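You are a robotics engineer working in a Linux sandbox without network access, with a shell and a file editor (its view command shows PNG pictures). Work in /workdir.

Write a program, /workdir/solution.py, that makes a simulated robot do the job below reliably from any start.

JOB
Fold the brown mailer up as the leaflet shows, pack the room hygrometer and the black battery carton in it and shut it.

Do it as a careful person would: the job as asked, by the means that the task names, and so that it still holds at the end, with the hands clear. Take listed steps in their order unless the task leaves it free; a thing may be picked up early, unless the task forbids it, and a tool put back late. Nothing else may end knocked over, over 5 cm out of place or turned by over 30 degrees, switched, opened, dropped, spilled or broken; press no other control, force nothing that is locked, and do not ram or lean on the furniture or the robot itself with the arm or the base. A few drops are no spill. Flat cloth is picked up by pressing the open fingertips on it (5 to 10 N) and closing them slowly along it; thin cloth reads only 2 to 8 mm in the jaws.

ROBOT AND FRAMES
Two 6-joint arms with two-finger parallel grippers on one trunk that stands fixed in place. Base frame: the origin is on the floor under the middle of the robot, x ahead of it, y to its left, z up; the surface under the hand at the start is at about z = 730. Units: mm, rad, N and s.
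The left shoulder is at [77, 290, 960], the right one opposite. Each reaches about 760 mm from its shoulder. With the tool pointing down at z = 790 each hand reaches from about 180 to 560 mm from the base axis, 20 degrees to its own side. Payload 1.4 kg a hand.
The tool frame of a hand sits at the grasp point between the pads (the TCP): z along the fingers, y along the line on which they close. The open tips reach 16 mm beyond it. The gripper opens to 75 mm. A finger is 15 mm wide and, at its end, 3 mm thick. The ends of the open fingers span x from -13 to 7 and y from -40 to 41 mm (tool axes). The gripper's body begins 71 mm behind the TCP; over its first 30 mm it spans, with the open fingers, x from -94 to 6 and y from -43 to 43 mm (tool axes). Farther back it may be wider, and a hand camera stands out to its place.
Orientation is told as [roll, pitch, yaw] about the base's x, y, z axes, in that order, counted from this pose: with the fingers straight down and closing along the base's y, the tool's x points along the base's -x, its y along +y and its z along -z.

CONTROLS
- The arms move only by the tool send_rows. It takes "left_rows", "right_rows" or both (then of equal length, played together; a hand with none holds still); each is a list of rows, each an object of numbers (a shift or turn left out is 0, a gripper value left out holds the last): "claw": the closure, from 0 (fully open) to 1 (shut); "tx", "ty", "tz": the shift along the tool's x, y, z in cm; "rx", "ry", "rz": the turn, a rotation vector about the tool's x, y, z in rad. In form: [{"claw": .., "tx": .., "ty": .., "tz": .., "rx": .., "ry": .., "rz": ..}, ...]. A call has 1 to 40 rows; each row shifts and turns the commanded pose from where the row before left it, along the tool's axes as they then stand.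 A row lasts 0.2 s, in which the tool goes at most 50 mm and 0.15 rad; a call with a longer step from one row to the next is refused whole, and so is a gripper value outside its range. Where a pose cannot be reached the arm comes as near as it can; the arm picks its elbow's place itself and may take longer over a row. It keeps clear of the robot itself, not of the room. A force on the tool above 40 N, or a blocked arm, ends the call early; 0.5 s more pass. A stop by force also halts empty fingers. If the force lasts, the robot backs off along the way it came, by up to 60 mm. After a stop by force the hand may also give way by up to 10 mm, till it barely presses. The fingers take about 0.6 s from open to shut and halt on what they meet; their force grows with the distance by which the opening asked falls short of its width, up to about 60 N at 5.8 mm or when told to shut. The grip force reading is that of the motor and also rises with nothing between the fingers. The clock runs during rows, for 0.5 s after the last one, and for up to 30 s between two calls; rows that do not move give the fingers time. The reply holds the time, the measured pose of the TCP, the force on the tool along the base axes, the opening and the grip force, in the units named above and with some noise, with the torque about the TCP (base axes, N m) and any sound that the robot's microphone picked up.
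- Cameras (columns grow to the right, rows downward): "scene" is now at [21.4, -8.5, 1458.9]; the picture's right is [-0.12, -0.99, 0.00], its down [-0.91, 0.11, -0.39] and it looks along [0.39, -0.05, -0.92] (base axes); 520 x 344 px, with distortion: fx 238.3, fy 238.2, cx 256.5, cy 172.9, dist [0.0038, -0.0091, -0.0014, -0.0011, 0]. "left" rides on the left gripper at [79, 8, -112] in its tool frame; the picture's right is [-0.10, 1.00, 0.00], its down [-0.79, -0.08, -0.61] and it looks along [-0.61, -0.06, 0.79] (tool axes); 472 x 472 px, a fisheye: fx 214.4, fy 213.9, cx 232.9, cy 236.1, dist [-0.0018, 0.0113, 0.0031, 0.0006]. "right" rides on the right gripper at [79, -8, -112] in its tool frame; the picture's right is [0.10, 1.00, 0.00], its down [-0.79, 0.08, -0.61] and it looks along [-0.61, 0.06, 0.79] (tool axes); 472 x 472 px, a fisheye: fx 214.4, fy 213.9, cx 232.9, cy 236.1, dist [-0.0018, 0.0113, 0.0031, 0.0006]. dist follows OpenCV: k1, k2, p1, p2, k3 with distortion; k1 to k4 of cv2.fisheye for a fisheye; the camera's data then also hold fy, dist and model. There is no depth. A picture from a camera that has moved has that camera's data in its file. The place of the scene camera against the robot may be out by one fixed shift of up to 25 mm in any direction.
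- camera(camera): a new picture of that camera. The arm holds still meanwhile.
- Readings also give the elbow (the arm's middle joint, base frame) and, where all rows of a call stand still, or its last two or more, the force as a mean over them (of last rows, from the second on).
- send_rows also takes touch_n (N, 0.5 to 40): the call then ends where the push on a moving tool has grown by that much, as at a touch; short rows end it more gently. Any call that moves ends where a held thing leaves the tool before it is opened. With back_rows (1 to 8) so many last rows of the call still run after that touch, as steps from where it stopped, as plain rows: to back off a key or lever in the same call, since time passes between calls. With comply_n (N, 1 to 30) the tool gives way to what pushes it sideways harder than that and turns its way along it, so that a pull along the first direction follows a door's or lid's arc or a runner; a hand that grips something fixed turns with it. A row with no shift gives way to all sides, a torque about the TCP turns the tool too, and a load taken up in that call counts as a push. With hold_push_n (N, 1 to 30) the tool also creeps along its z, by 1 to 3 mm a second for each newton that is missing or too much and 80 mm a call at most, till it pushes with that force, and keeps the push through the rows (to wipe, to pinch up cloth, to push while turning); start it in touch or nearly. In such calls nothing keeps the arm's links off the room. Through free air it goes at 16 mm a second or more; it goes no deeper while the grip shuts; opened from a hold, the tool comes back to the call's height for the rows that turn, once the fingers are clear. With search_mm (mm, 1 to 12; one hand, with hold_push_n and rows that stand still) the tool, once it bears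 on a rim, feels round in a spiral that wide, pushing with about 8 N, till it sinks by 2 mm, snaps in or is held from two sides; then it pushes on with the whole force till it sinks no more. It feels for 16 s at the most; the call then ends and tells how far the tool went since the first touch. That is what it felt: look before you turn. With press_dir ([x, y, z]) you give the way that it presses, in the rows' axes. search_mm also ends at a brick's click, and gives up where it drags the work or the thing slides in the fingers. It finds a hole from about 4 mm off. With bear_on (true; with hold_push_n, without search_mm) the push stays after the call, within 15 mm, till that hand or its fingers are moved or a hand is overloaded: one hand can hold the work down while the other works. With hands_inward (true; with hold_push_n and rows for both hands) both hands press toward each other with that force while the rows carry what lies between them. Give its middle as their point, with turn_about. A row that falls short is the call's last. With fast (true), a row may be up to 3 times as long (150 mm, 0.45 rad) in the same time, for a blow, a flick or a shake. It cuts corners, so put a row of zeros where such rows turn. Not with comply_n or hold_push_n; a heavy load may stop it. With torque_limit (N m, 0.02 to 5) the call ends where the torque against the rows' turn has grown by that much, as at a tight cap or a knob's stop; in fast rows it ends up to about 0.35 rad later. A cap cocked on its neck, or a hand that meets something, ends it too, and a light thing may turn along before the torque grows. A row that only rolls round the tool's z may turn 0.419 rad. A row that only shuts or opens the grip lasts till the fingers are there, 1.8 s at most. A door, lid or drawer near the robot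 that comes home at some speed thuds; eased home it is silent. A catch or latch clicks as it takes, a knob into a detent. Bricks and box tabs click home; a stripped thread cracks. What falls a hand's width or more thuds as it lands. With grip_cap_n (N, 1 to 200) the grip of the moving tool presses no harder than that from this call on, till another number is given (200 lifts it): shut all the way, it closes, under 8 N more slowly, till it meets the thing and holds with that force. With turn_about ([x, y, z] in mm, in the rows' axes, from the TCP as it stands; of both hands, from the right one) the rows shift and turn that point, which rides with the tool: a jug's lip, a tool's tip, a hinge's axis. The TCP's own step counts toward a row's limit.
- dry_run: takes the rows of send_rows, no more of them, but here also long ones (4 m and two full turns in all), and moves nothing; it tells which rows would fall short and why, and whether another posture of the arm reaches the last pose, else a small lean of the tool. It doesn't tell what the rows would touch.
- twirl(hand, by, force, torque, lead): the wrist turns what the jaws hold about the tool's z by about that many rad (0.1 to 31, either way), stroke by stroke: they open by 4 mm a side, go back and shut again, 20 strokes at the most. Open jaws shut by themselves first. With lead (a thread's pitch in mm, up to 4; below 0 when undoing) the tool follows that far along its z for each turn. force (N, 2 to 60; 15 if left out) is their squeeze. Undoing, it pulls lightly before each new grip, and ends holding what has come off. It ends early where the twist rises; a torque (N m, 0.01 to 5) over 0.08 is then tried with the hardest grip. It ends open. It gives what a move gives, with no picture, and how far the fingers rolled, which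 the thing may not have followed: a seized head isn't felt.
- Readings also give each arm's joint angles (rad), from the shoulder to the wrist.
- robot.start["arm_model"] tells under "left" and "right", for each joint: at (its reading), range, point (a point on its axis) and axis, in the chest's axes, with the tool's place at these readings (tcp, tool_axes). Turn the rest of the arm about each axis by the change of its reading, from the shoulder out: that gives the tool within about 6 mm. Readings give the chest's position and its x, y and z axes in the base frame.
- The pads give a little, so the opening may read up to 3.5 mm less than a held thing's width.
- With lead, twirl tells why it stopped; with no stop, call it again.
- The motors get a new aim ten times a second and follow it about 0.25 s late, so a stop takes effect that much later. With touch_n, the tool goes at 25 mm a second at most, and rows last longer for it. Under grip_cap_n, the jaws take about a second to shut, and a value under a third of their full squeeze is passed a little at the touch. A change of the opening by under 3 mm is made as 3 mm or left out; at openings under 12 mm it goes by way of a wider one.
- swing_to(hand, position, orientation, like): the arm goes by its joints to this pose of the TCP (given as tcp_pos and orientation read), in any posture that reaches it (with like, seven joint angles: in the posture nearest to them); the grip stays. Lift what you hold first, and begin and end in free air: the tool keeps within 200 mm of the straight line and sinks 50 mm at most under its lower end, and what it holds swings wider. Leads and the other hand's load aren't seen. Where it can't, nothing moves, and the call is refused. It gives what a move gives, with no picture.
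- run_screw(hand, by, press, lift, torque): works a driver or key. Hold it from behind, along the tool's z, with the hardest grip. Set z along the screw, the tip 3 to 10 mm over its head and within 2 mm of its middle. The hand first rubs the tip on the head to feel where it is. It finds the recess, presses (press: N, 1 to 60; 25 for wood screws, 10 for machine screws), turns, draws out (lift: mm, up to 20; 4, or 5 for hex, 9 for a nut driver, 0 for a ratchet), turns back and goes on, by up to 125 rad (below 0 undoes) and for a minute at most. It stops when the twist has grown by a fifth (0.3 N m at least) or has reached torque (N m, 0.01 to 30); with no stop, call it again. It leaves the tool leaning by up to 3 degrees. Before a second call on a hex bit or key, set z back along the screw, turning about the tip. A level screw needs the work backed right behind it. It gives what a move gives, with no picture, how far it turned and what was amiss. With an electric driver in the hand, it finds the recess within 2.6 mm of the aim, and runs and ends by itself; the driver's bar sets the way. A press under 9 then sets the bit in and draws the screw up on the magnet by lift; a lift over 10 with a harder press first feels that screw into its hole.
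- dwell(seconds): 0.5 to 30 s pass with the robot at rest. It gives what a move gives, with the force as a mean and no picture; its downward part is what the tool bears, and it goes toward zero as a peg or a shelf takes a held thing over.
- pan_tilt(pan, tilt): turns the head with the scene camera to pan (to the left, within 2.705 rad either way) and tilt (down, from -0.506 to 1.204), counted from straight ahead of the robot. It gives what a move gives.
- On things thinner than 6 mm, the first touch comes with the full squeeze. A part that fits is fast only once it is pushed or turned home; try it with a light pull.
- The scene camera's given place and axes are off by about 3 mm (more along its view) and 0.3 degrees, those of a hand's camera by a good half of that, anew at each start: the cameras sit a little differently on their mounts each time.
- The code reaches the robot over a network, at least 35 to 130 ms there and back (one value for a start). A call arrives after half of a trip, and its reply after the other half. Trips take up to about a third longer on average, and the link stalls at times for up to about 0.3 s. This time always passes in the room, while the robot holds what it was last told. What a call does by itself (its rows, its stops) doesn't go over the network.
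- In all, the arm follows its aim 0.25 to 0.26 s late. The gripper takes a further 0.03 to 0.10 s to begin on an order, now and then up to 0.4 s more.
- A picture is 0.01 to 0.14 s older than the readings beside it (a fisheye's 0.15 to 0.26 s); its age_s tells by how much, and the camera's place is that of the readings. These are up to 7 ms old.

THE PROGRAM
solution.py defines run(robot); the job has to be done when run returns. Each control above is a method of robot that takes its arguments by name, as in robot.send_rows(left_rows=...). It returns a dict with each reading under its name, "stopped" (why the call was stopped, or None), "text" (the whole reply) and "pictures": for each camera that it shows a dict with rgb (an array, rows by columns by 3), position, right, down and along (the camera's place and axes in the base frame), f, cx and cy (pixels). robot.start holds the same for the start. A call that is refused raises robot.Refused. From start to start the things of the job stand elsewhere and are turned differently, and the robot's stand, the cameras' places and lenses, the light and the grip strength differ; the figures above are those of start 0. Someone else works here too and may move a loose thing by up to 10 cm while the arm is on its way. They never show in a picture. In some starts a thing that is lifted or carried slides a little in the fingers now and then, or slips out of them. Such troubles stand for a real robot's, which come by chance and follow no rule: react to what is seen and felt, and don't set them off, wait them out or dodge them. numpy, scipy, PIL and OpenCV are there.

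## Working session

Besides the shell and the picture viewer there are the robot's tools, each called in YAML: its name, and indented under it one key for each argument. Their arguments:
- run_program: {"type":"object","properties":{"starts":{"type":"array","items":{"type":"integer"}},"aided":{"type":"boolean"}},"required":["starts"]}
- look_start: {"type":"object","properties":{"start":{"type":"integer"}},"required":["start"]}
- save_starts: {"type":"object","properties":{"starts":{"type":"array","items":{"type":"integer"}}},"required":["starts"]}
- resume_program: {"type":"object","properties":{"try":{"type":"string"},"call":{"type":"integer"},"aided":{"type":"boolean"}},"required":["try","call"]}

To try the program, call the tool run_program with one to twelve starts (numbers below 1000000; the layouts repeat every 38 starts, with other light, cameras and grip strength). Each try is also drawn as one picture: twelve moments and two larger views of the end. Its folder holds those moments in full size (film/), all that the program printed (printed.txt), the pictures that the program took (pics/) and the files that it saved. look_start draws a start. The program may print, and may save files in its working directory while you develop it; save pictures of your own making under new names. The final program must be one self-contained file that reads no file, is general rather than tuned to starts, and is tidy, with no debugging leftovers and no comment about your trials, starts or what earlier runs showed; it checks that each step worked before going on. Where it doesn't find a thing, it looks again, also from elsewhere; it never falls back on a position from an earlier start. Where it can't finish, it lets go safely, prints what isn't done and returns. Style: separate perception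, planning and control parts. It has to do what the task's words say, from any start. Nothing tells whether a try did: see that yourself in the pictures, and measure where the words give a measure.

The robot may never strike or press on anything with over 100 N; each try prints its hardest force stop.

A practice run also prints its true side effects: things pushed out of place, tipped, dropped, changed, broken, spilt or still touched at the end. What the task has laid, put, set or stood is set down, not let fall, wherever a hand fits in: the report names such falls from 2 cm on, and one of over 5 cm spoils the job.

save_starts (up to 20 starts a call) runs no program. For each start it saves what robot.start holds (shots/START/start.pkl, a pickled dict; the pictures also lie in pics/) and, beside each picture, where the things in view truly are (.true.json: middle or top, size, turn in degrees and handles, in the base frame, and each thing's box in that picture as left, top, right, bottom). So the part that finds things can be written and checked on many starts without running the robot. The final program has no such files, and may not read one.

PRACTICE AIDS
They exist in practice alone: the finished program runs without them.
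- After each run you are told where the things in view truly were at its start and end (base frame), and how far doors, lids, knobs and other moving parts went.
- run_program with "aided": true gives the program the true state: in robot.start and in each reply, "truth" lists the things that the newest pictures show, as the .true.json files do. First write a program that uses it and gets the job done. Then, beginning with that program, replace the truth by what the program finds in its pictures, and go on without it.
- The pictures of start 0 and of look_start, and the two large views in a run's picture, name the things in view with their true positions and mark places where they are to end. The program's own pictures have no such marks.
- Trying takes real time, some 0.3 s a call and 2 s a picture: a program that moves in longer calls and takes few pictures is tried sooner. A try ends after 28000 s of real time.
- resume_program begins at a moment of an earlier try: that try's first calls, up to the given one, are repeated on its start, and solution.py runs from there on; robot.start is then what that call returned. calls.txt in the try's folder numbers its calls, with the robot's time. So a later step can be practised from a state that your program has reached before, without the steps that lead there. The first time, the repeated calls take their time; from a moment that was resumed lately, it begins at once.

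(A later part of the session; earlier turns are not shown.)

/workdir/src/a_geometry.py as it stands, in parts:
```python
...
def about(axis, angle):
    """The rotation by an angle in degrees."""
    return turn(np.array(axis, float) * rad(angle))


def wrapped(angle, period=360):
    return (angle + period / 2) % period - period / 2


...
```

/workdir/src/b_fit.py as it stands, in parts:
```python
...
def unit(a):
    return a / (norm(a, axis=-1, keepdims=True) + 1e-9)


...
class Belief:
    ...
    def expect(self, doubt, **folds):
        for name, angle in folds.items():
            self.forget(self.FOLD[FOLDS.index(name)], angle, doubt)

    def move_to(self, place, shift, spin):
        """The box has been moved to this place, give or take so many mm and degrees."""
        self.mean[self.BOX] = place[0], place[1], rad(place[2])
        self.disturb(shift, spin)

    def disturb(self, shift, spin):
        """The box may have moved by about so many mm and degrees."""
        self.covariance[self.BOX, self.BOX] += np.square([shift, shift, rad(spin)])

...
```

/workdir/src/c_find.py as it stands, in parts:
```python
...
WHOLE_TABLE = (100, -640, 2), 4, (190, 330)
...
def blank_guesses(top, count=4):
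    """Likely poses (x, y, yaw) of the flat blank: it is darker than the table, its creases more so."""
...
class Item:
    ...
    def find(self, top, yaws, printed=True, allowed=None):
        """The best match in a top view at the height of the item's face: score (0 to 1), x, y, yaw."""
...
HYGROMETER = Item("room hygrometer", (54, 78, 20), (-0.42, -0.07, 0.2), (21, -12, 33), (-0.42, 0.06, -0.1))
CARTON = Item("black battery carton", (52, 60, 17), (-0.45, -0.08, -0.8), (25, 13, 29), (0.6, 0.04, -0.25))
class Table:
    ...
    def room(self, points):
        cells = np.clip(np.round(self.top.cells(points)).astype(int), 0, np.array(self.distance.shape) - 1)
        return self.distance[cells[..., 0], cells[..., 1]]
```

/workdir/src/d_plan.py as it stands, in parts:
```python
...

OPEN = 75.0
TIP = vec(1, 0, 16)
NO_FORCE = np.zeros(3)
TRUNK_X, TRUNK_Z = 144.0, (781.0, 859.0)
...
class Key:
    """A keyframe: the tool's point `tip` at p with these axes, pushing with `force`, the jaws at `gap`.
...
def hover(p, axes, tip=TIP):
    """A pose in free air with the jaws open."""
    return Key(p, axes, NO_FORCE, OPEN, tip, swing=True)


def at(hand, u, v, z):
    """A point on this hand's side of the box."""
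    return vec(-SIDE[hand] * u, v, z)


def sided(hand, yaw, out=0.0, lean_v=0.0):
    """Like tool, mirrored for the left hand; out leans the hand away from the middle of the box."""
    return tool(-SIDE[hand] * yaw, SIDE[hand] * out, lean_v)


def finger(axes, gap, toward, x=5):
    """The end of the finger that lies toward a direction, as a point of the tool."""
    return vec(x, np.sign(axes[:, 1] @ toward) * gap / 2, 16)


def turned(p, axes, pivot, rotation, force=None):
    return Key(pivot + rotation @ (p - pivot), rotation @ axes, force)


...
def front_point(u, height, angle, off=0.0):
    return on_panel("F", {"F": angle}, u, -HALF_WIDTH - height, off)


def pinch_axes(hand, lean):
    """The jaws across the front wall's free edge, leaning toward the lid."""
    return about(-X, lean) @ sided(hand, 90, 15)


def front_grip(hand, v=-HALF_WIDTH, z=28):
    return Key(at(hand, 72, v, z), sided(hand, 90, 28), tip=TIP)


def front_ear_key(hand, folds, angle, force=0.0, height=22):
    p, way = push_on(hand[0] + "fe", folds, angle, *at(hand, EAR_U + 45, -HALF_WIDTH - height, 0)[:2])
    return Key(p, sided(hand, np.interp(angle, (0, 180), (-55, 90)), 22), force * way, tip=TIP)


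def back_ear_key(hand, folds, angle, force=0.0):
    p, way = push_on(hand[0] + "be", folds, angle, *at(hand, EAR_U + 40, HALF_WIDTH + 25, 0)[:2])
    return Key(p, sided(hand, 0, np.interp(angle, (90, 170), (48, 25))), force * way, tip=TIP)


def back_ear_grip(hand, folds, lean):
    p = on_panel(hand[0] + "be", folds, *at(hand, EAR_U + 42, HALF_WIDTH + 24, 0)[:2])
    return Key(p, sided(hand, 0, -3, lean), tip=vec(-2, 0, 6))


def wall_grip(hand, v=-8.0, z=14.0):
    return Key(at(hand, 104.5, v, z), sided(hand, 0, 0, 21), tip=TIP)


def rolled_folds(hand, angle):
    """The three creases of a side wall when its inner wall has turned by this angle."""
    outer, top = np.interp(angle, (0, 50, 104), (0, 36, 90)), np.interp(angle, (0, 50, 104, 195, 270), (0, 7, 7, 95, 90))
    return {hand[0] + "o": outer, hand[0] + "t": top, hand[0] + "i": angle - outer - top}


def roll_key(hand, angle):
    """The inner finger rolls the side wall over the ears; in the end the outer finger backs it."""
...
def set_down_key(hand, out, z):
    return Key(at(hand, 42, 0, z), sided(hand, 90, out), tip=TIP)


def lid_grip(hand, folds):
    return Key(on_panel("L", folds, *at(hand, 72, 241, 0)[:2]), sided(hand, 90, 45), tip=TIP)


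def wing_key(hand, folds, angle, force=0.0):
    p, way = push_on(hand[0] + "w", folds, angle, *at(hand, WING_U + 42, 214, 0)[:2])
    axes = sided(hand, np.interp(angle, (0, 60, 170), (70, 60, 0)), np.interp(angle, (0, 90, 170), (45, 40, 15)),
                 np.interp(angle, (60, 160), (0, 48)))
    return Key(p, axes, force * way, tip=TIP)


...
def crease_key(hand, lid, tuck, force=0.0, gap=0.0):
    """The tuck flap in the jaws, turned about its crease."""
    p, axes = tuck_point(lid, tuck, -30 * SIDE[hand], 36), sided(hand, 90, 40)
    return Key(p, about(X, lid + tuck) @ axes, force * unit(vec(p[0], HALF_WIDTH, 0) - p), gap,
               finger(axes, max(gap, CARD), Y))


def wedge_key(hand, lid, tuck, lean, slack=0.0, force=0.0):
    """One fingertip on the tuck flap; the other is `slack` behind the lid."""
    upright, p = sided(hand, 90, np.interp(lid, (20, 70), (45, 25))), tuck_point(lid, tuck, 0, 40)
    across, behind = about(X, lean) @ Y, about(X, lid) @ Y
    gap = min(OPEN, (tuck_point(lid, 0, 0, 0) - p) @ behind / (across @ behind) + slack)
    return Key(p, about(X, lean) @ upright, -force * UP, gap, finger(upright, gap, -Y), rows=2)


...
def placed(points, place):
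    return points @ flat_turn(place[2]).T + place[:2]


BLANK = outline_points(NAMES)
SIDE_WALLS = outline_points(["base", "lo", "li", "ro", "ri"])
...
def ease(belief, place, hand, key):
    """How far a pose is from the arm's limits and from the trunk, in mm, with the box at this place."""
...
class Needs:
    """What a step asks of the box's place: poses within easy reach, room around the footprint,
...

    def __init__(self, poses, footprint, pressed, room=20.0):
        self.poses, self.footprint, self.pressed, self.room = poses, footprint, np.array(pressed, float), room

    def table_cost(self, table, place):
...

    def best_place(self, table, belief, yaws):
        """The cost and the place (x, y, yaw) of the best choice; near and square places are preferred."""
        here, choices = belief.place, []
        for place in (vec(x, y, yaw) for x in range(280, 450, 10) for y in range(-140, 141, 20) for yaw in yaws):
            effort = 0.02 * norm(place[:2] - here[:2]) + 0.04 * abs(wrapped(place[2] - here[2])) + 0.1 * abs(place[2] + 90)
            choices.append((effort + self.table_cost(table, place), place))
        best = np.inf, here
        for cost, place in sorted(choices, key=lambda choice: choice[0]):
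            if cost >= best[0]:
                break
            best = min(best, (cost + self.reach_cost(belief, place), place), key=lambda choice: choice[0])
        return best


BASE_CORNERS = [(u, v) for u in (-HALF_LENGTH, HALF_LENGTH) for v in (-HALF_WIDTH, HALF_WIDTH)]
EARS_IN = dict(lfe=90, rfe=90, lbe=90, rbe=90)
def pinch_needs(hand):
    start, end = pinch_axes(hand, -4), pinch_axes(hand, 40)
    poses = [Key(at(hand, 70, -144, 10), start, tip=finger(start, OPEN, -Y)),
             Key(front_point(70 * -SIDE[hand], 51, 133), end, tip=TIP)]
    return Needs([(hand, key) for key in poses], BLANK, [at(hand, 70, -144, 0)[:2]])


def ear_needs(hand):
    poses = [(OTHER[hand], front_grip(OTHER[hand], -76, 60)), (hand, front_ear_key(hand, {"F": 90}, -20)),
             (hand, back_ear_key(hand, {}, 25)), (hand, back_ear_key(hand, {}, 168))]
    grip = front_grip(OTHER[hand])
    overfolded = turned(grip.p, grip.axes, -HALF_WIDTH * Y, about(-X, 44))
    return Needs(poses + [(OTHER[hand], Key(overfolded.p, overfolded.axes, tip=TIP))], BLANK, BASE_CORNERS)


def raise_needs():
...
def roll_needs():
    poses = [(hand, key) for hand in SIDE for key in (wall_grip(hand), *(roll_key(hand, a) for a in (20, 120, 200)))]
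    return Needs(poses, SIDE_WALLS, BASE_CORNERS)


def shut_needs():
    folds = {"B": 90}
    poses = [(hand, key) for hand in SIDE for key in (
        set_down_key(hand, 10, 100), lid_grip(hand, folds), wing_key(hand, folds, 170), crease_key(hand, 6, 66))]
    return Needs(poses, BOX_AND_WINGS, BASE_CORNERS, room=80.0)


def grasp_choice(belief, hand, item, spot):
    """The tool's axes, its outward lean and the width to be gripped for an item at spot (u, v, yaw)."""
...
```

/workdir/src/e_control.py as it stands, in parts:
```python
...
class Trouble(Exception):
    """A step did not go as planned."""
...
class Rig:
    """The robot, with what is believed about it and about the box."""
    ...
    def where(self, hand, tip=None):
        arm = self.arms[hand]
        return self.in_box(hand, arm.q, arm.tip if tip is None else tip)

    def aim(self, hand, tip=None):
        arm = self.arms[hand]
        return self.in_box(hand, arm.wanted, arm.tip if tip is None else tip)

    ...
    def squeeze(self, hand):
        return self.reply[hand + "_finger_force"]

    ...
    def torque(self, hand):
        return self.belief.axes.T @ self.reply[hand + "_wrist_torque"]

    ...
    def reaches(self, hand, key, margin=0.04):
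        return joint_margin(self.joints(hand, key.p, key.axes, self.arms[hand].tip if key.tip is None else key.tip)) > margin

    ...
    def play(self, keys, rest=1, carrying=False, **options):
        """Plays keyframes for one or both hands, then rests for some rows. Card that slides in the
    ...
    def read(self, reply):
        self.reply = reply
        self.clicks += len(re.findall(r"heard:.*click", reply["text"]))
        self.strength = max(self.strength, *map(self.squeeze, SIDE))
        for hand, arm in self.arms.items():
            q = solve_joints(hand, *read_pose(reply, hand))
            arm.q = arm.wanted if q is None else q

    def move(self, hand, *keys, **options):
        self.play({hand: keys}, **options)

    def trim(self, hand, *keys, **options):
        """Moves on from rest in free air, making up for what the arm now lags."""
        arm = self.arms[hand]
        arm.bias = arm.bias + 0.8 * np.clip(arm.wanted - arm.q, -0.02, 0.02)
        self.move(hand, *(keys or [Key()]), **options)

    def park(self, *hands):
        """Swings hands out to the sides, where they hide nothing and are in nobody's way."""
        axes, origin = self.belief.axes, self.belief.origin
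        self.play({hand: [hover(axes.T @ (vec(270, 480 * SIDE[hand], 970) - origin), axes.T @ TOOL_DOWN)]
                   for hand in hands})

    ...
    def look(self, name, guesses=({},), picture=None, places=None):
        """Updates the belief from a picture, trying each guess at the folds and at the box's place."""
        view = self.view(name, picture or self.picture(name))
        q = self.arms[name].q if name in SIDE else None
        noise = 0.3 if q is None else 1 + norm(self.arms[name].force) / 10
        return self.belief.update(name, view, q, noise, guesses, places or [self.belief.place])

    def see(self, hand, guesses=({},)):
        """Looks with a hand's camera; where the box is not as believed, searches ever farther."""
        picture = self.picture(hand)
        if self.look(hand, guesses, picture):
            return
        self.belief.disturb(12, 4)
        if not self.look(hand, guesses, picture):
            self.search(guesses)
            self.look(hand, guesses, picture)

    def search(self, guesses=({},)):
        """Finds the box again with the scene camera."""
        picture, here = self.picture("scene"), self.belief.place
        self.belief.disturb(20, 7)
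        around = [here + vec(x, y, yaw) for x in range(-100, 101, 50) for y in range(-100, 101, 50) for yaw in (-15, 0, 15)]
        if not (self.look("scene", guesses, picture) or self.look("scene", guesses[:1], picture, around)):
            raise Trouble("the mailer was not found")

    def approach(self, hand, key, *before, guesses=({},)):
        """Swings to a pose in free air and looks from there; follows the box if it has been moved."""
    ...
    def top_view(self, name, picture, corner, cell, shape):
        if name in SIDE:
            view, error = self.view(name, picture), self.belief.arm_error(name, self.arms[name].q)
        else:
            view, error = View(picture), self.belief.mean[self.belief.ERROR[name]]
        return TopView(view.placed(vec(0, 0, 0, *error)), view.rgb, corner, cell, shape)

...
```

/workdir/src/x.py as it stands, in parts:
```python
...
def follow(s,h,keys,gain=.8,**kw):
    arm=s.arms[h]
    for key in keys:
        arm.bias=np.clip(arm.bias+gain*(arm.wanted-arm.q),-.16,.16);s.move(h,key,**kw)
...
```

```bash
cd /workdir; cat > src/f_steps.py <<'E'
from e_control import *

# ============================================================================================
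# Control: the single moves of the job
# ============================================================================================


def grip(rig, hand, thinnest=0.6, thickest=4.5):
    """Shuts the jaws with their full force and checks that they hold card."""
    for attempt in range(4):
        if rig.gap(hand) < thickest and rig.squeeze(hand) > 0.8 * rig.strength:
            break
        if attempt % 2:
            rig.move(hand, Key(gap=thickest + 5, rows=2))
        elif rig.gap(hand) < thickest:
            rig.move(hand, Key(gap=0), grip_cap_n=25)
        rig.move(hand, Key(gap=0), rest=3, grip_cap_n=200)
    if not thinnest < rig.gap(hand) < thickest:
        raise Trouble(f"the {hand} hand missed its grip")


def let_go(rig, hand, by=70, gap=40):
    p, axes = rig.aim(hand)
    rig.move(hand, Key(force=NO_FORCE), Key(gap=gap, rows=3), Key(p - axes[:, 2] * by), Key(gap=OPEN, rows=2),
             grip_cap_n=200)


def measure(rig, hand, name, *angles):
    """The angle of a fold, which should lie near one of these."""
    rig.belief.expect(7, **{name: angles[0]})
    rig.see(hand, [{name: angle} for angle in angles])
    return rig.belief.folds[name]


def motion_to(belief, place):
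    """The shift in the box frame and the degrees of turn that take the box to a place."""
    return belief.axes.T @ vec(*(place - belief.place)[:2], 0), wrapped(place[2] - belief.place[2])


def drag(rig, place):
    """Slides the flat blank to a place under the shut fingertips of both hands."""
    belief = rig.belief
    shift, spin = motion_to(belief, place)
    square = belief.axes.T @ about(UP, -90)
    middle = square @ Y * np.clip(370 - (belief.place[0] + place[0]) / 2, -30, 40)
    spots = {hand: middle + about(UP, -spin / 2) @ square @ at(hand, 112, 0, CARD) for hand in SIDE}
    for _ in range(3):
        rig.play({hand: [hover(spots[hand] + 50 * UP, square @ sided(hand, 60, 14, 8))] for hand in SIDE})
        before = belief.place
        for hand in SIDE:
            rig.see(hand)
        if norm(belief.place - before) < 25:
            break
    shift, spin = motion_to(belief, place)
    rig.play({hand: [Key(spots[hand] + 8 * UP, gap=0), Key(spots[hand], rows=2), Key(force=-6 * UP)] for hand in SIDE})
    shares = np.linspace(0, 1, int(max(2, norm(shift) / 15, abs(spin) / 5)) + 1)
    paths = {hand: [about(UP, spin * t) @ spots[hand] + shift * t for t in shares] for hand in SIDE}
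    rig.play({hand: [Key(b, force=3.6 * unit(b - a) - 6 * UP, rows=1) for a, b in zip(path, path[1:])]
              for hand, path in paths.items()}, rest=2)
    ends = {hand: rig.where(hand)[0] * vec(1, 1, 0) for hand in SIDE}
    rig.play({hand: [Key(end + CARD * UP, force=-3 * UP, rows=2), Key(end + 60 * UP, force=NO_FORCE), Key(gap=OPEN, rows=2)]
              for hand, end in ends.items()})
    belief.move_to(place, 8, 3)
    for hand in SIDE:
        rig.see(hand)


def carry(rig, hand, place):
    """Slides the box that a hand holds to a place."""
    shift, spin = motion_to(rig.belief, place)
    (p, axes), force, rotation = rig.aim(hand), rig.force(hand), about(UP, spin)
    rig.move(hand, Key(force=NO_FORCE), Key(rotation @ p + shift, rotation @ axes, pace=10), Key(force=force), rest=2)
    rig.belief.move_to(place, 6, 3)


def pinch_front(rig, hand):
    """One fingertip pins the blank at the front crease; the other takes the front wall's free edge
    and levers it up. The first time this only sets the crease; then the wall is gripped and raised."""
    u, angle, lean = -70 * SIDE[hand], rig.belief.folds["F"], -4
    edge, axes = front_point(u, WALL, angle) * vec(1, 1, 0), pinch_axes(hand, lean)
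    gap = WALL * np.cos(rad(angle)) + 5

    def inner(gap):
        return finger(axes, gap, Y, 6)

    rig.approach(hand, hover(edge - 14 * Y + 30 * UP, axes, finger(axes, OPEN, -Y, 6)))
    rig.trim(hand, Key(edge - 8 * Y + 12 * UP, gap=gap, tip=finger(axes, gap, -Y, 6)))
    rig.move(hand, Key(edge - 8 * Y, rows=2), Key(force=-6 * UP, rows=2), Key(edge + 9 * Y, force=5 * Y - 6 * UP, rows=4),
             Key(force=5 * Y - 22 * UP), Key(force=-22 * UP, rows=1))
    while lean < 3 and rig.torque(hand)[0] < -0.1:
        lean += 0.6
        rig.move(hand, Key(axes=pinch_axes(hand, lean)))
    rig.move(hand, Key(gap=0, rows=1), grip_cap_n=7)
    tip, leaning = inner(rig.gap(hand)), pinch_axes(hand, lean + 42)
    pivot = rig.aim(hand, tip)[0]
    rig.move(hand, Key(pivot, pinch_axes(hand, lean + 3), tip=tip, rows=2), rest=0)
    rig.move(hand, Key(pivot, pinch_axes(hand, lean + 10), rows=3), rest=0, grip_cap_n=17)
    rig.move(hand, Key(pivot, leaning), rest=0)
    if angle < 9:
        rig.move(hand, Key(pivot, force=-12 * UP, gap=OPEN, tip=inner(OPEN), rows=2), Key(pivot + 20 * UP, force=NO_FORCE),
                 Key(pivot + 45 * UP, pinch_axes(hand, 5)), grip_cap_n=200)
        rig.belief.disturb(12, 2)
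        return measure(rig, hand, "F", 12, 0, 24)
    depth = WALL * np.sin(rad(angle)) - 1

    def closing(gap):
        p = front_point(pivot[0], WALL - np.hypot(gap, depth), lean + 45 + deg(np.arctan2(depth, gap)), CARD / 2)
        return Key(p, leaning, -7 * UP, gap, inner(gap), rows=2)

    rig.move(hand, Key(force=-10 * UP, gap=54, tip=inner(54), rows=2))
    rig.move(hand, *map(closing, (42, 30, 20, 12, 6, 0)), rest=3, grip_cap_n=200)
    rig.move(hand, Key(front_point(u, WALL - depth, 105), pinch_axes(hand, 15)),
             Key(front_point(u, WALL - depth, 85), pinch_axes(hand, 0), -2 * UP), Key(gap=50, rows=2),
             Key(front_point(u, 85, 90), force=NO_FORCE), Key(gap=OPEN, rows=1))
    rig.belief.disturb(12, 3)
    return measure(rig, hand, "F", 65, 45, 25, 10)


def hold_front(rig, hand):
    v = front_point(0, WALL / 2, rig.belief.folds["F"])[1]
    above = front_grip(hand, v, 95)
    rig.approach(hand, hover(above.p, above.axes))
    rig.trim(hand, Key(front_grip(hand, v).p, gap=60))
    rig.move(hand, Key(front_grip(hand).p, gap=0, rows=5), rest=3, grip_cap_n=200)
    grip(rig, hand)
    rig.move(hand, Key(force=-8 * UP))
    rig.belief.expect(4, F=89)
    rig.belief.disturb(3, 1)


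def leave_front(rig, hand, rest_angle):
    p = rig.aim(hand)[0]
    rig.move(hand, Key(force=NO_FORCE), Key(p - 8 * Y, gap=50, rows=3), Key(p - 10 * Y + 70 * UP), Key(gap=OPEN, rows=1))
    rig.belief.disturb(4, 1)
    measure(rig, hand, "F", rest_angle)


def overfold_front(rig, hand):
    """Bends the held front wall far inward, so that it springs back less."""
    p, axes = rig.aim(hand)
    keys = [turned(p, axes, -HALF_WIDTH * Y, about(-X, angle)) for angle in range(0, 53, 4)]
    keys = [key for key in keys if rig.reaches(hand, key)]
    rig.move(hand, *keys[1:], rest=2)
    rig.move(hand, *keys[::-1])
    rig.belief.disturb(6, 2)


def tilted(rig, hand, angle, force):
    """The held box tilted about its bottom edge on this hand's side."""
    return turned(*rig.aim(hand), at(hand, HALF_LENGTH, 0, 0), about(-SIDE[hand] * Y, angle), -force * UP)


def reach_under(rig, hand, u, v, axes):
    """The other hand tilts the box while this hand's shut fingers slip under a flap, up to (u, v)."""
    holder = OTHER[hand]
    rig.approach(hand, hover(at(hand, u + 45, v, 55), axes))
    rig.trim(hand, Key(at(hand, u + 50, v, 45), gap=0, rows=3))
    level = Key(*rig.aim(holder), rig.force(holder))
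    rig.move(hand, Key(at(hand, u + 55, v, 22)), rest=0)
    rig.move(holder, tilted(rig, holder, 9, 3), rest=2)
    rig.move(hand, Key(at(hand, u + 30, v, 13)), Key(at(hand, u, v, 11)), rest=2)
    rig.move(holder, level)


def fold_front_ear(rig, hand):
    name, folds = hand[0] + "fe", rig.belief.folds
    first = min(folds[name], 90) - 20
    above = front_ear_key(hand, folds, first, height=110)
    rig.approach(hand, hover(above.p, above.axes))
    folds = rig.belief.folds
    rig.move(hand, Key(front_ear_key(hand, folds, first).p, gap=0))
    rig.move(hand, *(front_ear_key(hand, folds, angle, 1) for angle in np.linspace(first + 20, 168, 9)), rest=2)
    rig.move(hand, *(front_ear_key(hand, folds, angle) for angle in (142, 116, 90, 64)))
    rig.move(hand, Key(rig.aim(hand)[0] + at(hand, 15, 0, 80)), Key(gap=OPEN, rows=2))
    return measure(rig, hand, name, 90, 60, 30, 0)


def fold_back_ear(rig, hand):
    """Folds the ear while the back wall still lies flat."""
    name, folds = hand[0] + "be", rig.belief.folds
    start = back_ear_key(hand, folds, max(25, folds[name] - 20))
    if folds[name] < 30:
        reach_under(rig, hand, 143, HALF_WIDTH + 25, start.axes)
    else:
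        rig.approach(hand, hover(start.p + at(hand, 45, 0, 40), start.axes))
        rig.trim(hand, Key(start.p + at(hand, 30, 0, 0), gap=0))
    rig.move(hand, start, *(back_ear_key(hand, folds, angle, 1.5) for angle in np.linspace(max(25, folds[name]), 168, 8)),
             back_ear_key(hand, folds, 168, 3), rest=2)
    rig.move(hand, *(back_ear_key(hand, folds, angle) for angle in (140, 115, 90, 65)), Key(at(hand, 135, 90, 100)),
             Key(gap=OPEN, rows=2))
    return measure(rig, hand, name, 88, 60, 30, 0)


def hold_back_ear(rig, hand):
    def above(lean):
        key = back_ear_grip(hand, rig.belief.folds, lean)
        return hover(key.p + 42 * UP, key.axes, key.tip)

    lean = next((lean for lean in range(-12, 30, 2) if rig.reaches(hand, above(lean), 0.12)), 30)
    rig.approach(hand, above(lean))
    folds, name = rig.belief.folds, hand[0] + "be"
    rig.trim(hand, Key(back_ear_grip(hand, folds, lean).p, gap=50),
             Key(back_ear_grip(hand, {**folds, name: 90}, lean).p, gap=10, rows=4))
    grip(rig, hand)
    rig.move(hand, Key(force=-8 * UP))
    rig.belief.expect(4, **{name: 91})


def turn_back(rig, hand):
    """Raises the back wall by its held ear, as far toward upright as the arm can go."""
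    (p, axes), angle = rig.aim(hand), rig.belief.folds["B"]
    keys = []
    for goal in np.linspace(angle, UPRIGHT, int(abs(UPRIGHT - angle) / 5) + 2)[1:]:
        key = turned(p, axes, HALF_WIDTH * Y, about(X, goal - rig.belief.folds["B"]))
        if goal > angle + 52 or ease(rig.belief, rig.belief.place, hand, Key(key.p, key.axes, tip=rig.arms[hand].tip)) < 10:
            break
        keys.append((goal, key))
    if not keys:
        raise Trouble("the back wall is out of reach")
    rig.move(hand, *(key for _, key in keys), rest=2)
    rig.belief.expect(4, B=keys[-1][0])
    rig.belief.disturb(5, 2)


def stand(rig, hand, name):
    """Sets the held front or back wall upright, watched by the other hand's camera."""
    side = 1 if name == "B" else -1
    for _ in range(3):
        rig.see(OTHER[hand])
        by = UPRIGHT - rig.belief.folds[name]
        if abs(by) < 1:
            return
        rig.move(hand, turned(*rig.aim(hand), side * HALF_WIDTH * Y, about(side * X, by)), rest=2)
        rig.belief.expect(2, **{name: UPRIGHT})


def clamp_ears(rig, hand):
    """Takes both ears of one side in one grip, which holds the front and the back wall upright.
    The other hand begins at its back ear, then sets the front wall."""
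    other, p, axes = OTHER[hand], at(hand, 105, 3, 14), sided(hand, 0, 0, 22)
    rig.approach(hand, hover(p - 95 * axes[:, 2], axes))
    rig.trim(hand, Key(p, gap=40), Key(gap=0, rows=5), rest=4, grip_cap_n=12)
    rig.move(hand, Key(force=-8 * UP))
    let_go(rig, other)
    hold_front(rig, other)
    stand(rig, other, "F")
    rig.move(hand, Key(force=NO_FORCE))
    rig.move(hand, Key(), rest=2, grip_cap_n=200)
    grip(rig, hand, thickest=7)
    rig.move(hand, Key(force=-8 * UP))
    leave_front(rig, other, UPRIGHT)


def roll_wall(rig, hand):
    """Rolls a side wall over the ears while the other hand holds the box down."""
    holder = OTHER[hand]
    reach_under(rig, hand, 215, -8, roll_key(hand, 0).axes)
    level = Key(*rig.aim(holder), rig.force(holder))
    rig.move(holder, tilted(rig, holder, -3, 10))
    for angles in ((20, 40, 60), (80, 100, 120), (140, 155, 170), (185, 200), (215, 230), (245, 260)):
        rig.move(hand, *(roll_key(hand, angle) for angle in angles))
        rig.belief.expect(5, **rolled_folds(hand, angles[-1]))
    rig.move(holder, level)


def seat_wall(rig, hand):
    """Squeezes the rolled wall flat and presses it down until its tabs click into the bottom."""
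    clicks = rig.clicks
    rig.move(hand, Key(at(hand, 100, -8, 18), wall_grip(hand).axes, NO_FORCE, 28, TIP, rows=2))
    for _ in range(3):
        for _ in range(4):
            rig.move(hand, Key(force=NO_FORCE, gap=22, rows=2), wall_grip(hand, z=18), Key(gap=0, rows=2), rest=4, grip_cap_n=200)
            if rig.gap(hand) < 10.5:
                break
        rig.move(hand, Key(rig.where(hand)[0]), rest=3, grip_cap_n=7)
        for force in (8, 14, 19):
            if rig.clicks == clicks:
                rig.move(hand, Key(force=-force * UP), rest=3)
        if rig.clicks > clicks:
            rig.belief.expect(3, **{hand[0] + "o": 90, hand[0] + "t": 82, hand[0] + "i": 98})
            return
    raise Trouble(f"the {hand} wall did not click in")


def hold_wall(rig, hand):
    key = wall_grip(hand)
    rig.approach(hand, hover(key.p - 95 * key.axes[:, 2], key.axes))
    rig.trim(hand, Key(key.p, gap=36), Key(gap=0, rows=3), rest=3, grip_cap_n=200)
    grip(rig, hand, 5, 12)
    rig.move(hand, Key(force=-8 * UP))


def leave_wall(rig, hand):
    rig.move(hand, Key(force=NO_FORCE), Key(gap=40, rows=4), wall_grip(hand, z=110), Key(gap=OPEN), rest=2, grip_cap_n=200)
    rig.belief.disturb(3, 1)
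    rig.see(hand)


def spot_item(rig, name, item, near=None, floor=0.0):
    """Looks for an item with a camera, on the whole table or near a spot (x, y, yaw)."""
    height, picture = floor + item.size[2], rig.picture(name)
    if near is None:
        corner, cell, shape = (*WHOLE_TABLE[0][:2], height), *WHOLE_TABLE[1:]
    else:
        corner, cell, shape = (*(near[:2] - 150), height), 2, (150, 150)
    top = rig.top_view(name, picture, corner, cell, shape)
    score, *spot = item.find(top, range(-180, 180, 10))
    score, *spot = item.find(top, spot[2] + np.arange(-8, 9, 2))
    return score, vec(*spot)


def in_box_frame(belief, spot):
    return vec(*(belief.axes.T @ (vec(*spot[:2], TABLE_Z) - belief.origin))[:2], spot[2] - belief.place[2])


def pick(rig, item, spot):
    """Picks an item up from a spot on the table. Returns the hand and its outward lean."""
    hand = "left" if in_box_frame(rig.belief, spot)[0] < 0 else "right"
    for height in (80, 40, 40, 40, 40):
        target = in_box_frame(rig.belief, spot)
        axes, out, width = grasp_choice(rig.belief, hand, item, target)
        rig.move(hand, hover(vec(*target[:2], height), axes))
        rig.trim(hand)
        score, seen = spot_item(rig, hand, item, spot)
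        if score < 0.55:
            raise Trouble(f"the {item.name} is not where it was")
        spot, shift = seen, norm((seen - spot)[:2]) + abs(wrapped(seen[2] - spot[2], 180))
        if height < 50 and shift < 8:
            break
    target = in_box_frame(rig.belief, spot)
    rig.move(hand, Key(vec(*target[:2], 30), grasp_choice(rig.belief, hand, item, target)[0]), Key(vec(*target[:2], 2), pace=10),
             Key(force=-4 * UP), rest=2)
    floor = rig.where(hand)[0] * UP + vec(*target[:2], 0)
    rig.move(hand, Key(floor + 2 * UP, force=NO_FORCE))
    rig.move(hand, Key(gap=0), rest=6, grip_cap_n=12)
    rig.move(hand, Key(floor + 35 * UP, pace=10), carrying=True)
    if abs(rig.gap(hand) - width) > 6:
        raise Trouble(f"the {item.name} was missed")
    return hand, out


def put_in(rig, hand, out):
    """Carries the held item low over the table, lifts it over the side wall and sets it down."""
    above = set_down_key(hand, out, 84)
    rig.move(hand, Key(rig.aim(hand)[0], above.axes, swing=True), Key(at(hand, 200, above.p[1], 35)),
             Key(at(hand, 175, above.p[1], 84)), carrying=True)
    rig.look(hand)
    rig.trim(hand, above, set_down_key(hand, out, 20), Key(set_down_key(hand, out, 4).p, pace=8), Key(force=-4 * UP),
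             rest=2, carrying=True)
    rig.move(hand, Key(rig.where(hand)[0], force=NO_FORCE), Key(gap=rig.gap(hand) + 14, rows=3), rest=2)
    rig.move(hand, set_down_key(hand, out, 90), Key(gap=OPEN), grip_cap_n=200)


def hold_lid(rig, hand):
    key = lid_grip(hand, rig.belief.folds)
    rig.approach(hand, hover(key.p - 105 * key.axes[:, 2], key.axes))
    rig.trim(hand, lid_grip(hand, rig.belief.folds), Key(gap=0, rows=4), rest=2, grip_cap_n=200)
    grip(rig, hand)
    rig.move(hand, Key(force=-10 * UP))


def fold_wing(rig, hand):
    """Folds a wing right onto the lid, which the other hand holds; it springs back to square."""
    name = hand[0] + "w"
    first = min(rig.belief.folds[name], 90) - 25
    start = wing_key(hand, rig.belief.folds, first)
    rig.approach(hand, hover(start.p - 70 * start.axes[:, 2], start.axes))
    folds = rig.belief.folds
    rig.trim(hand, Key(gap=0, rows=3), wing_key(hand, folds, first))
    rig.move(hand, *(wing_key(hand, folds, angle, 5) for angle in np.linspace(first + 25, 170, 10)),
             wing_key(hand, folds, 170, 7), rest=2)
    rig.move(hand, *(wing_key(hand, folds, angle) for angle in (140, 115, 90, 65)), Key(at(hand, 150, 10, 210)),
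             Key(gap=OPEN, rows=2))
    rig.belief.disturb(3, 2)
    rig.belief.expect(3, L=folds["L"] + 2)
    return measure(rig, hand, name, 90, 60, 30, 0)


def lid_angle(belief):
    return belief.folds["L"] + belief.folds["B"] - 90


def crease_tuck(rig, hand):
    """Moves the grip up from the lid to the tuck flap and bends that forward."""
    start = crease_key(hand, lid_angle(rig.belief), 0)
    rig.move(hand, Key(force=NO_FORCE), Key(gap=24, rows=3))
    rig.trim(hand, start, Key(gap=0, rows=3), rest=2, grip_cap_n=200)
    grip(rig, hand)
    rig.move(hand, *(crease_key(hand, 2, tuck, 8) for tuck in np.linspace(0, 76, 5)), rest=2)
    rig.move(hand, crease_key(hand, 2, 58, 2), crease_key(hand, 2, 40))
    let_go(rig, hand)
    rig.belief.expect(3, L=1)
    rig.belief.expect(8, T=42)
    rig.belief.disturb(5, 2)


def wedge_tuck(rig, hand):
    """Presses the tuck flap under with one fingertip till the other finger backs the lid."""
    def landing(height):
        key = wedge_key(hand, lid_angle(rig.belief), rig.belief.folds["T"], 0, OPEN)
        return hover(key.p + height * UP, key.axes, key.tip)

    rig.approach(hand, landing(30), Key(rig.aim(hand)[0] + 45 * UP))
    lid, first = lid_angle(rig.belief), rig.belief.folds["T"]
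    rig.trim(hand, Key(landing(0).p, pace=10))
    for tuck in np.linspace(first, 120, 7)[1:]:
        share = (tuck - first) / (120 - first)
        rig.follow(hand, wedge_key(hand, np.interp(share, (0, 0.25), (lid, max(lid, 14))), tuck, -12 * share,
                                   np.interp(tuck, (70, 120), (30, 0)), np.interp(share, (0, 0.3), (1, 4))))
    rig.follow(hand, wedge_key(hand, max(lid, 14), 120, -12, 0, 3), rest=3)
    rig.belief.expect(5, L=max(lid, 14), T=117)


def close_lid(rig, hand):
    """Swings the wedged lid down till the tuck flap is behind the front wall, then presses it home."""
    rig.arms[hand].bias *= 0.4
    for lid in (20, 30, 40, 50, 60, 68, 75):
        rig.move(hand, wedge_key(hand, lid, 120, lid - 26, 0, 2))
    axes, gap = rig.aim(hand)[1], rig.gap(hand)
    p = rig.where(hand, finger(axes, gap, UP))[0]
    rig.move(hand, Key(p, axes, -3 * UP, gap, finger(axes, gap, UP), rows=1),
             Key(p, sided(hand, 90, 20, 8), -4 * UP, OPEN, finger(axes, OPEN, UP), rows=6))
    for z, force in ((85, 4), (75, 5), (66, 6), (66, 12)):
        rig.move(hand, Key(vec(p[0], p[1] - 4, z), force=-force * UP), rest=2)
    rig.move(hand, Key(force=NO_FORCE), Key(vec(p[0], p[1], 150)), rest=3)
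    rig.belief.disturb(10, 3)
    rig.belief.expect(5, T=90)
    return measure(rig, hand, "L", 90, 75, 55, 35)
E
cat > src/g_job.py <<'E'
from f_steps import *

# ============================================================================================
# The job: its stages, their checks and the way back from trouble
# ============================================================================================


class Job:
    def __init__(self, rig):
        self.rig, self.done = rig, []
        self.first_hand, self.wall_hand = "left", None

    @property
    def folds(self):
        return self.rig.belief.folds

    def better_place(self, needs, slack=5.0):
        """Where the box should go for the next step; None if it lies well enough."""
        table, belief = self.rig.table(), self.rig.belief
        cost, place = needs.best_place(table, belief)
        return place if needs.cost(table, belief, belief.place) > cost + slack else None

    def shift(self, holder, needs):
        for _ in range(2):
            place = self.better_place(needs)
            if place is not None:
                self.rig.park(OTHER[holder])
                carry(self.rig, holder, place)
                self.rig.search()

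    def survey(self):
        rig = self.rig
        rig.park(*SIDE)
        for tilt in (1.1, 0.95, 1.2):
            rig.robot.pan_tilt(pan=0, tilt=tilt)
            rig.overview = rig.picture("scene")
            guesses = blank_guesses(rig.top_view("scene", rig.overview, *WHOLE_TABLE))
            rig.belief.move_to(guesses[0], 25, 4)
            if rig.look("scene", picture=rig.overview, places=guesses):
                return
        raise Trouble("the mailer was not found")

    def raise_front(self):
        rig = self.rig
        costs = {hand: pinch_needs(hand).best_place(rig.table(), rig.belief)[0] for hand in SIDE}
        hand = self.first_hand = min(costs, key=costs.get)
        for _ in range(6):
            for _ in range(5):
                place = self.better_place(pinch_needs(hand))
                if place is None:
                    break
                drag(rig, stroke_toward(rig.table(), rig.belief.place, place))
            rig.park(OTHER[hand])
            if pinch_front(rig, hand) > 42:
                return
        raise Trouble("the front wall does not stay up")

    def fold_ears(self, hand, last):
        rig, holder = self.rig, OTHER[hand]
        rig.park(hand)
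        hold_front(rig, holder)
        self.shift(holder, ear_needs(hand))
        if max(self.folds["lfe"], self.folds["rfe"]) < 20:
            overfold_front(rig, holder)
        for name, fold in (("fe", fold_front_ear), ("be", fold_back_ear)):
            if not any(self.folds[hand[0] + name] > 78 or fold(rig, hand) > 78 for _ in range(3)):
                raise Trouble("an ear does not stay folded")
        self.shift(holder, raise_needs() if last else ear_needs(holder))
        leave_front(rig, holder, 73)

    def first_ears(self):
        self.fold_ears(OTHER[self.first_hand], False)

    def second_ears(self):
        self.fold_ears(self.first_hand, True)

    def first_wall(self):
        rig, hand = self.rig, OTHER[self.first_hand]
        rig.park(OTHER[hand])
        hold_back_ear(rig, hand)
        turn_back(rig, hand)
        while self.folds["B"] < 85:
            hand = OTHER[hand]
            hold_back_ear(rig, hand)
            let_go(rig, OTHER[hand])
            turn_back(rig, hand)
        stand(rig, hand, "B")
        clamp_ears(rig, OTHER[hand])
        self.shift(OTHER[hand], roll_needs())
        roll_wall(rig, hand)
        seat_wall(rig, hand)
        self.wall_hand = hand
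        leave_wall(rig, hand)
        let_go(rig, OTHER[hand], 100)

    def second_wall(self):
        rig, hand = self.rig, OTHER[self.wall_hand]
        hold_wall(rig, self.wall_hand)
        self.shift(self.wall_hand, roll_needs())
        roll_wall(rig, hand)
        seat_wall(rig, hand)
        leave_wall(rig, hand)
        self.shift(self.wall_hand, shut_needs())
        leave_wall(rig, self.wall_hand)

    def pack(self, item):
        rig = self.rig
        rig.park(*SIDE)
        score, spot = spot_item(rig, "scene", item)
        if score < 0.55:
            raise Trouble(f"the {item.name} was not found")
        hand, out = pick(rig, item, spot)
        put_in(rig, hand, out)
        rig.see(hand)
        score, spot = spot_item(rig, hand, item, rig.belief.place, CARD)
        if score < 0.4:
            raise Trouble(f"the {item.name} is not in the box")

    def pack_hygrometer(self):
        self.pack(HYGROMETER)

    def pack_carton(self):
        self.pack(CARTON)

    def fold_wings(self):
        rig = self.rig
        rig.park(*SIDE)
        for hand in ("right", "left"):
            hold_lid(rig, OTHER[hand])
            if not any(self.folds[hand[0] + "w"] > 86 or fold_wing(rig, hand) > 86 for _ in range(3)):
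                raise Trouble("a wing does not stay folded")
            if hand == "right":
                let_go(rig, "left", 80)
            rig.park("left")
        crease_tuck(rig, "right")

    def shut(self):
        wedge_tuck(self.rig, "right")
        if close_lid(self.rig, "right") < 85:
            raise Trouble("the lid does not stay shut")
        self.rig.park(*SIDE)

    STAGES = [
        (survey, "finding the mailer"),
        (raise_front, "raising the front wall"),
        (first_ears, "folding the ears of one side"),
        (second_ears, "folding the ears of the other side"),
        (first_wall, "rolling one side wall"),
        (second_wall, "rolling the other side wall"),
        (pack_hygrometer, "packing the hygrometer"),
        (pack_carton, "packing the battery carton"),
        (fold_wings, "folding the lid's flaps"),
        (shut, "shutting the lid"),
    ]

    def run(self):
        for stage, title in self.STAGES:
            if title not in self.done:
                stage(self)
                self.done.append(title)


def run(robot):
    Job(Rig(robot)).run()
E
python3 - <<'E'
p='/workdir/src/e_control.py';s=open(p).read()
s=s.replace('''    def park(self, *hands):''','''    def follow(self, hand, key, **options):
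        """Like trim, under load: it also makes up for what the load bends the arm."""
        arm = self.arms[hand]
        arm.bias = np.clip(arm.bias + 0.8 * (arm.wanted - arm.q), -0.16, 0.16)
        self.move(hand, key, **options)

    def park(self, *hands):''')
s=s.replace('''            self.look(hand, guesses, picture)

''','''            self.look(hand, guesses, picture)

''')
open(p,'w').write(s)
p='/workdir/src/d_plan.py';s=open(p).read()
s=s.replace("OPEN = 75.0\n","OPEN = 75.0\nUPRIGHT = 88.5\n")
s=s.replace('''    def __init__(self, poses, footprint, pressed, room=20.0):
        self.poses, self.footprint, self.pressed, self.room = poses, footprint, np.array(pressed, float), room
''','''    def __init__(self, poses, footprint, pressed, room=20.0, skew=45):
        self.poses, self.footprint, self.pressed, self.room = poses, footprint, np.array(pressed, float), room
        self.yaws = range(-90 - skew, -89 + skew, 5)
''').replace("def best_place(self, table, belief, yaws):","def best_place(self, table, belief):").replace("for yaw in yaws):","for yaw in self.yaws):")
s=s.replace("Needs(poses, SIDE_WALLS, BASE_CORNERS)","Needs(poses, SIDE_WALLS, BASE_CORNERS, skew=10)").replace("room=80.0)","room=80.0, skew=10)")
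s=s.replace('''BASE_CORNERS =''','''def stroke_toward(table, here, goal):
    """How far one drag takes the blank: it turns by 40 degrees at most, along the clearest way."""
    spin = wrapped(goal[2] - here[2])
    share = min(1, 40 / max(abs(spin), 1))
    end = here + share * vec(*(goal - here)[:2], spin)

    def cost(shift):
        rooms = [table.room(placed(BLANK, here + t * (end + shift - here))).min() for t in (0.25, 0.5, 0.75, 1)]
        return 0.05 * norm(shift) + sum(max(0, 15 - room) for room in rooms)

    shifts = [vec(x, y, 0) for x in range(-60, 61, 20) for y in range(-80, 81, 20)]
    return end if share == 1 else end + min(shifts, key=cost)


BASE_CORNERS =''')
s=s.replace("return Key(at(hand, 42, 0, z), sided(hand, 90, out), tip=TIP)","return Key(at(hand, 42, -8, z), sided(hand, 90, out), tip=TIP)")
open(p,'w').write(s)
E
```

```text
(no output)
```

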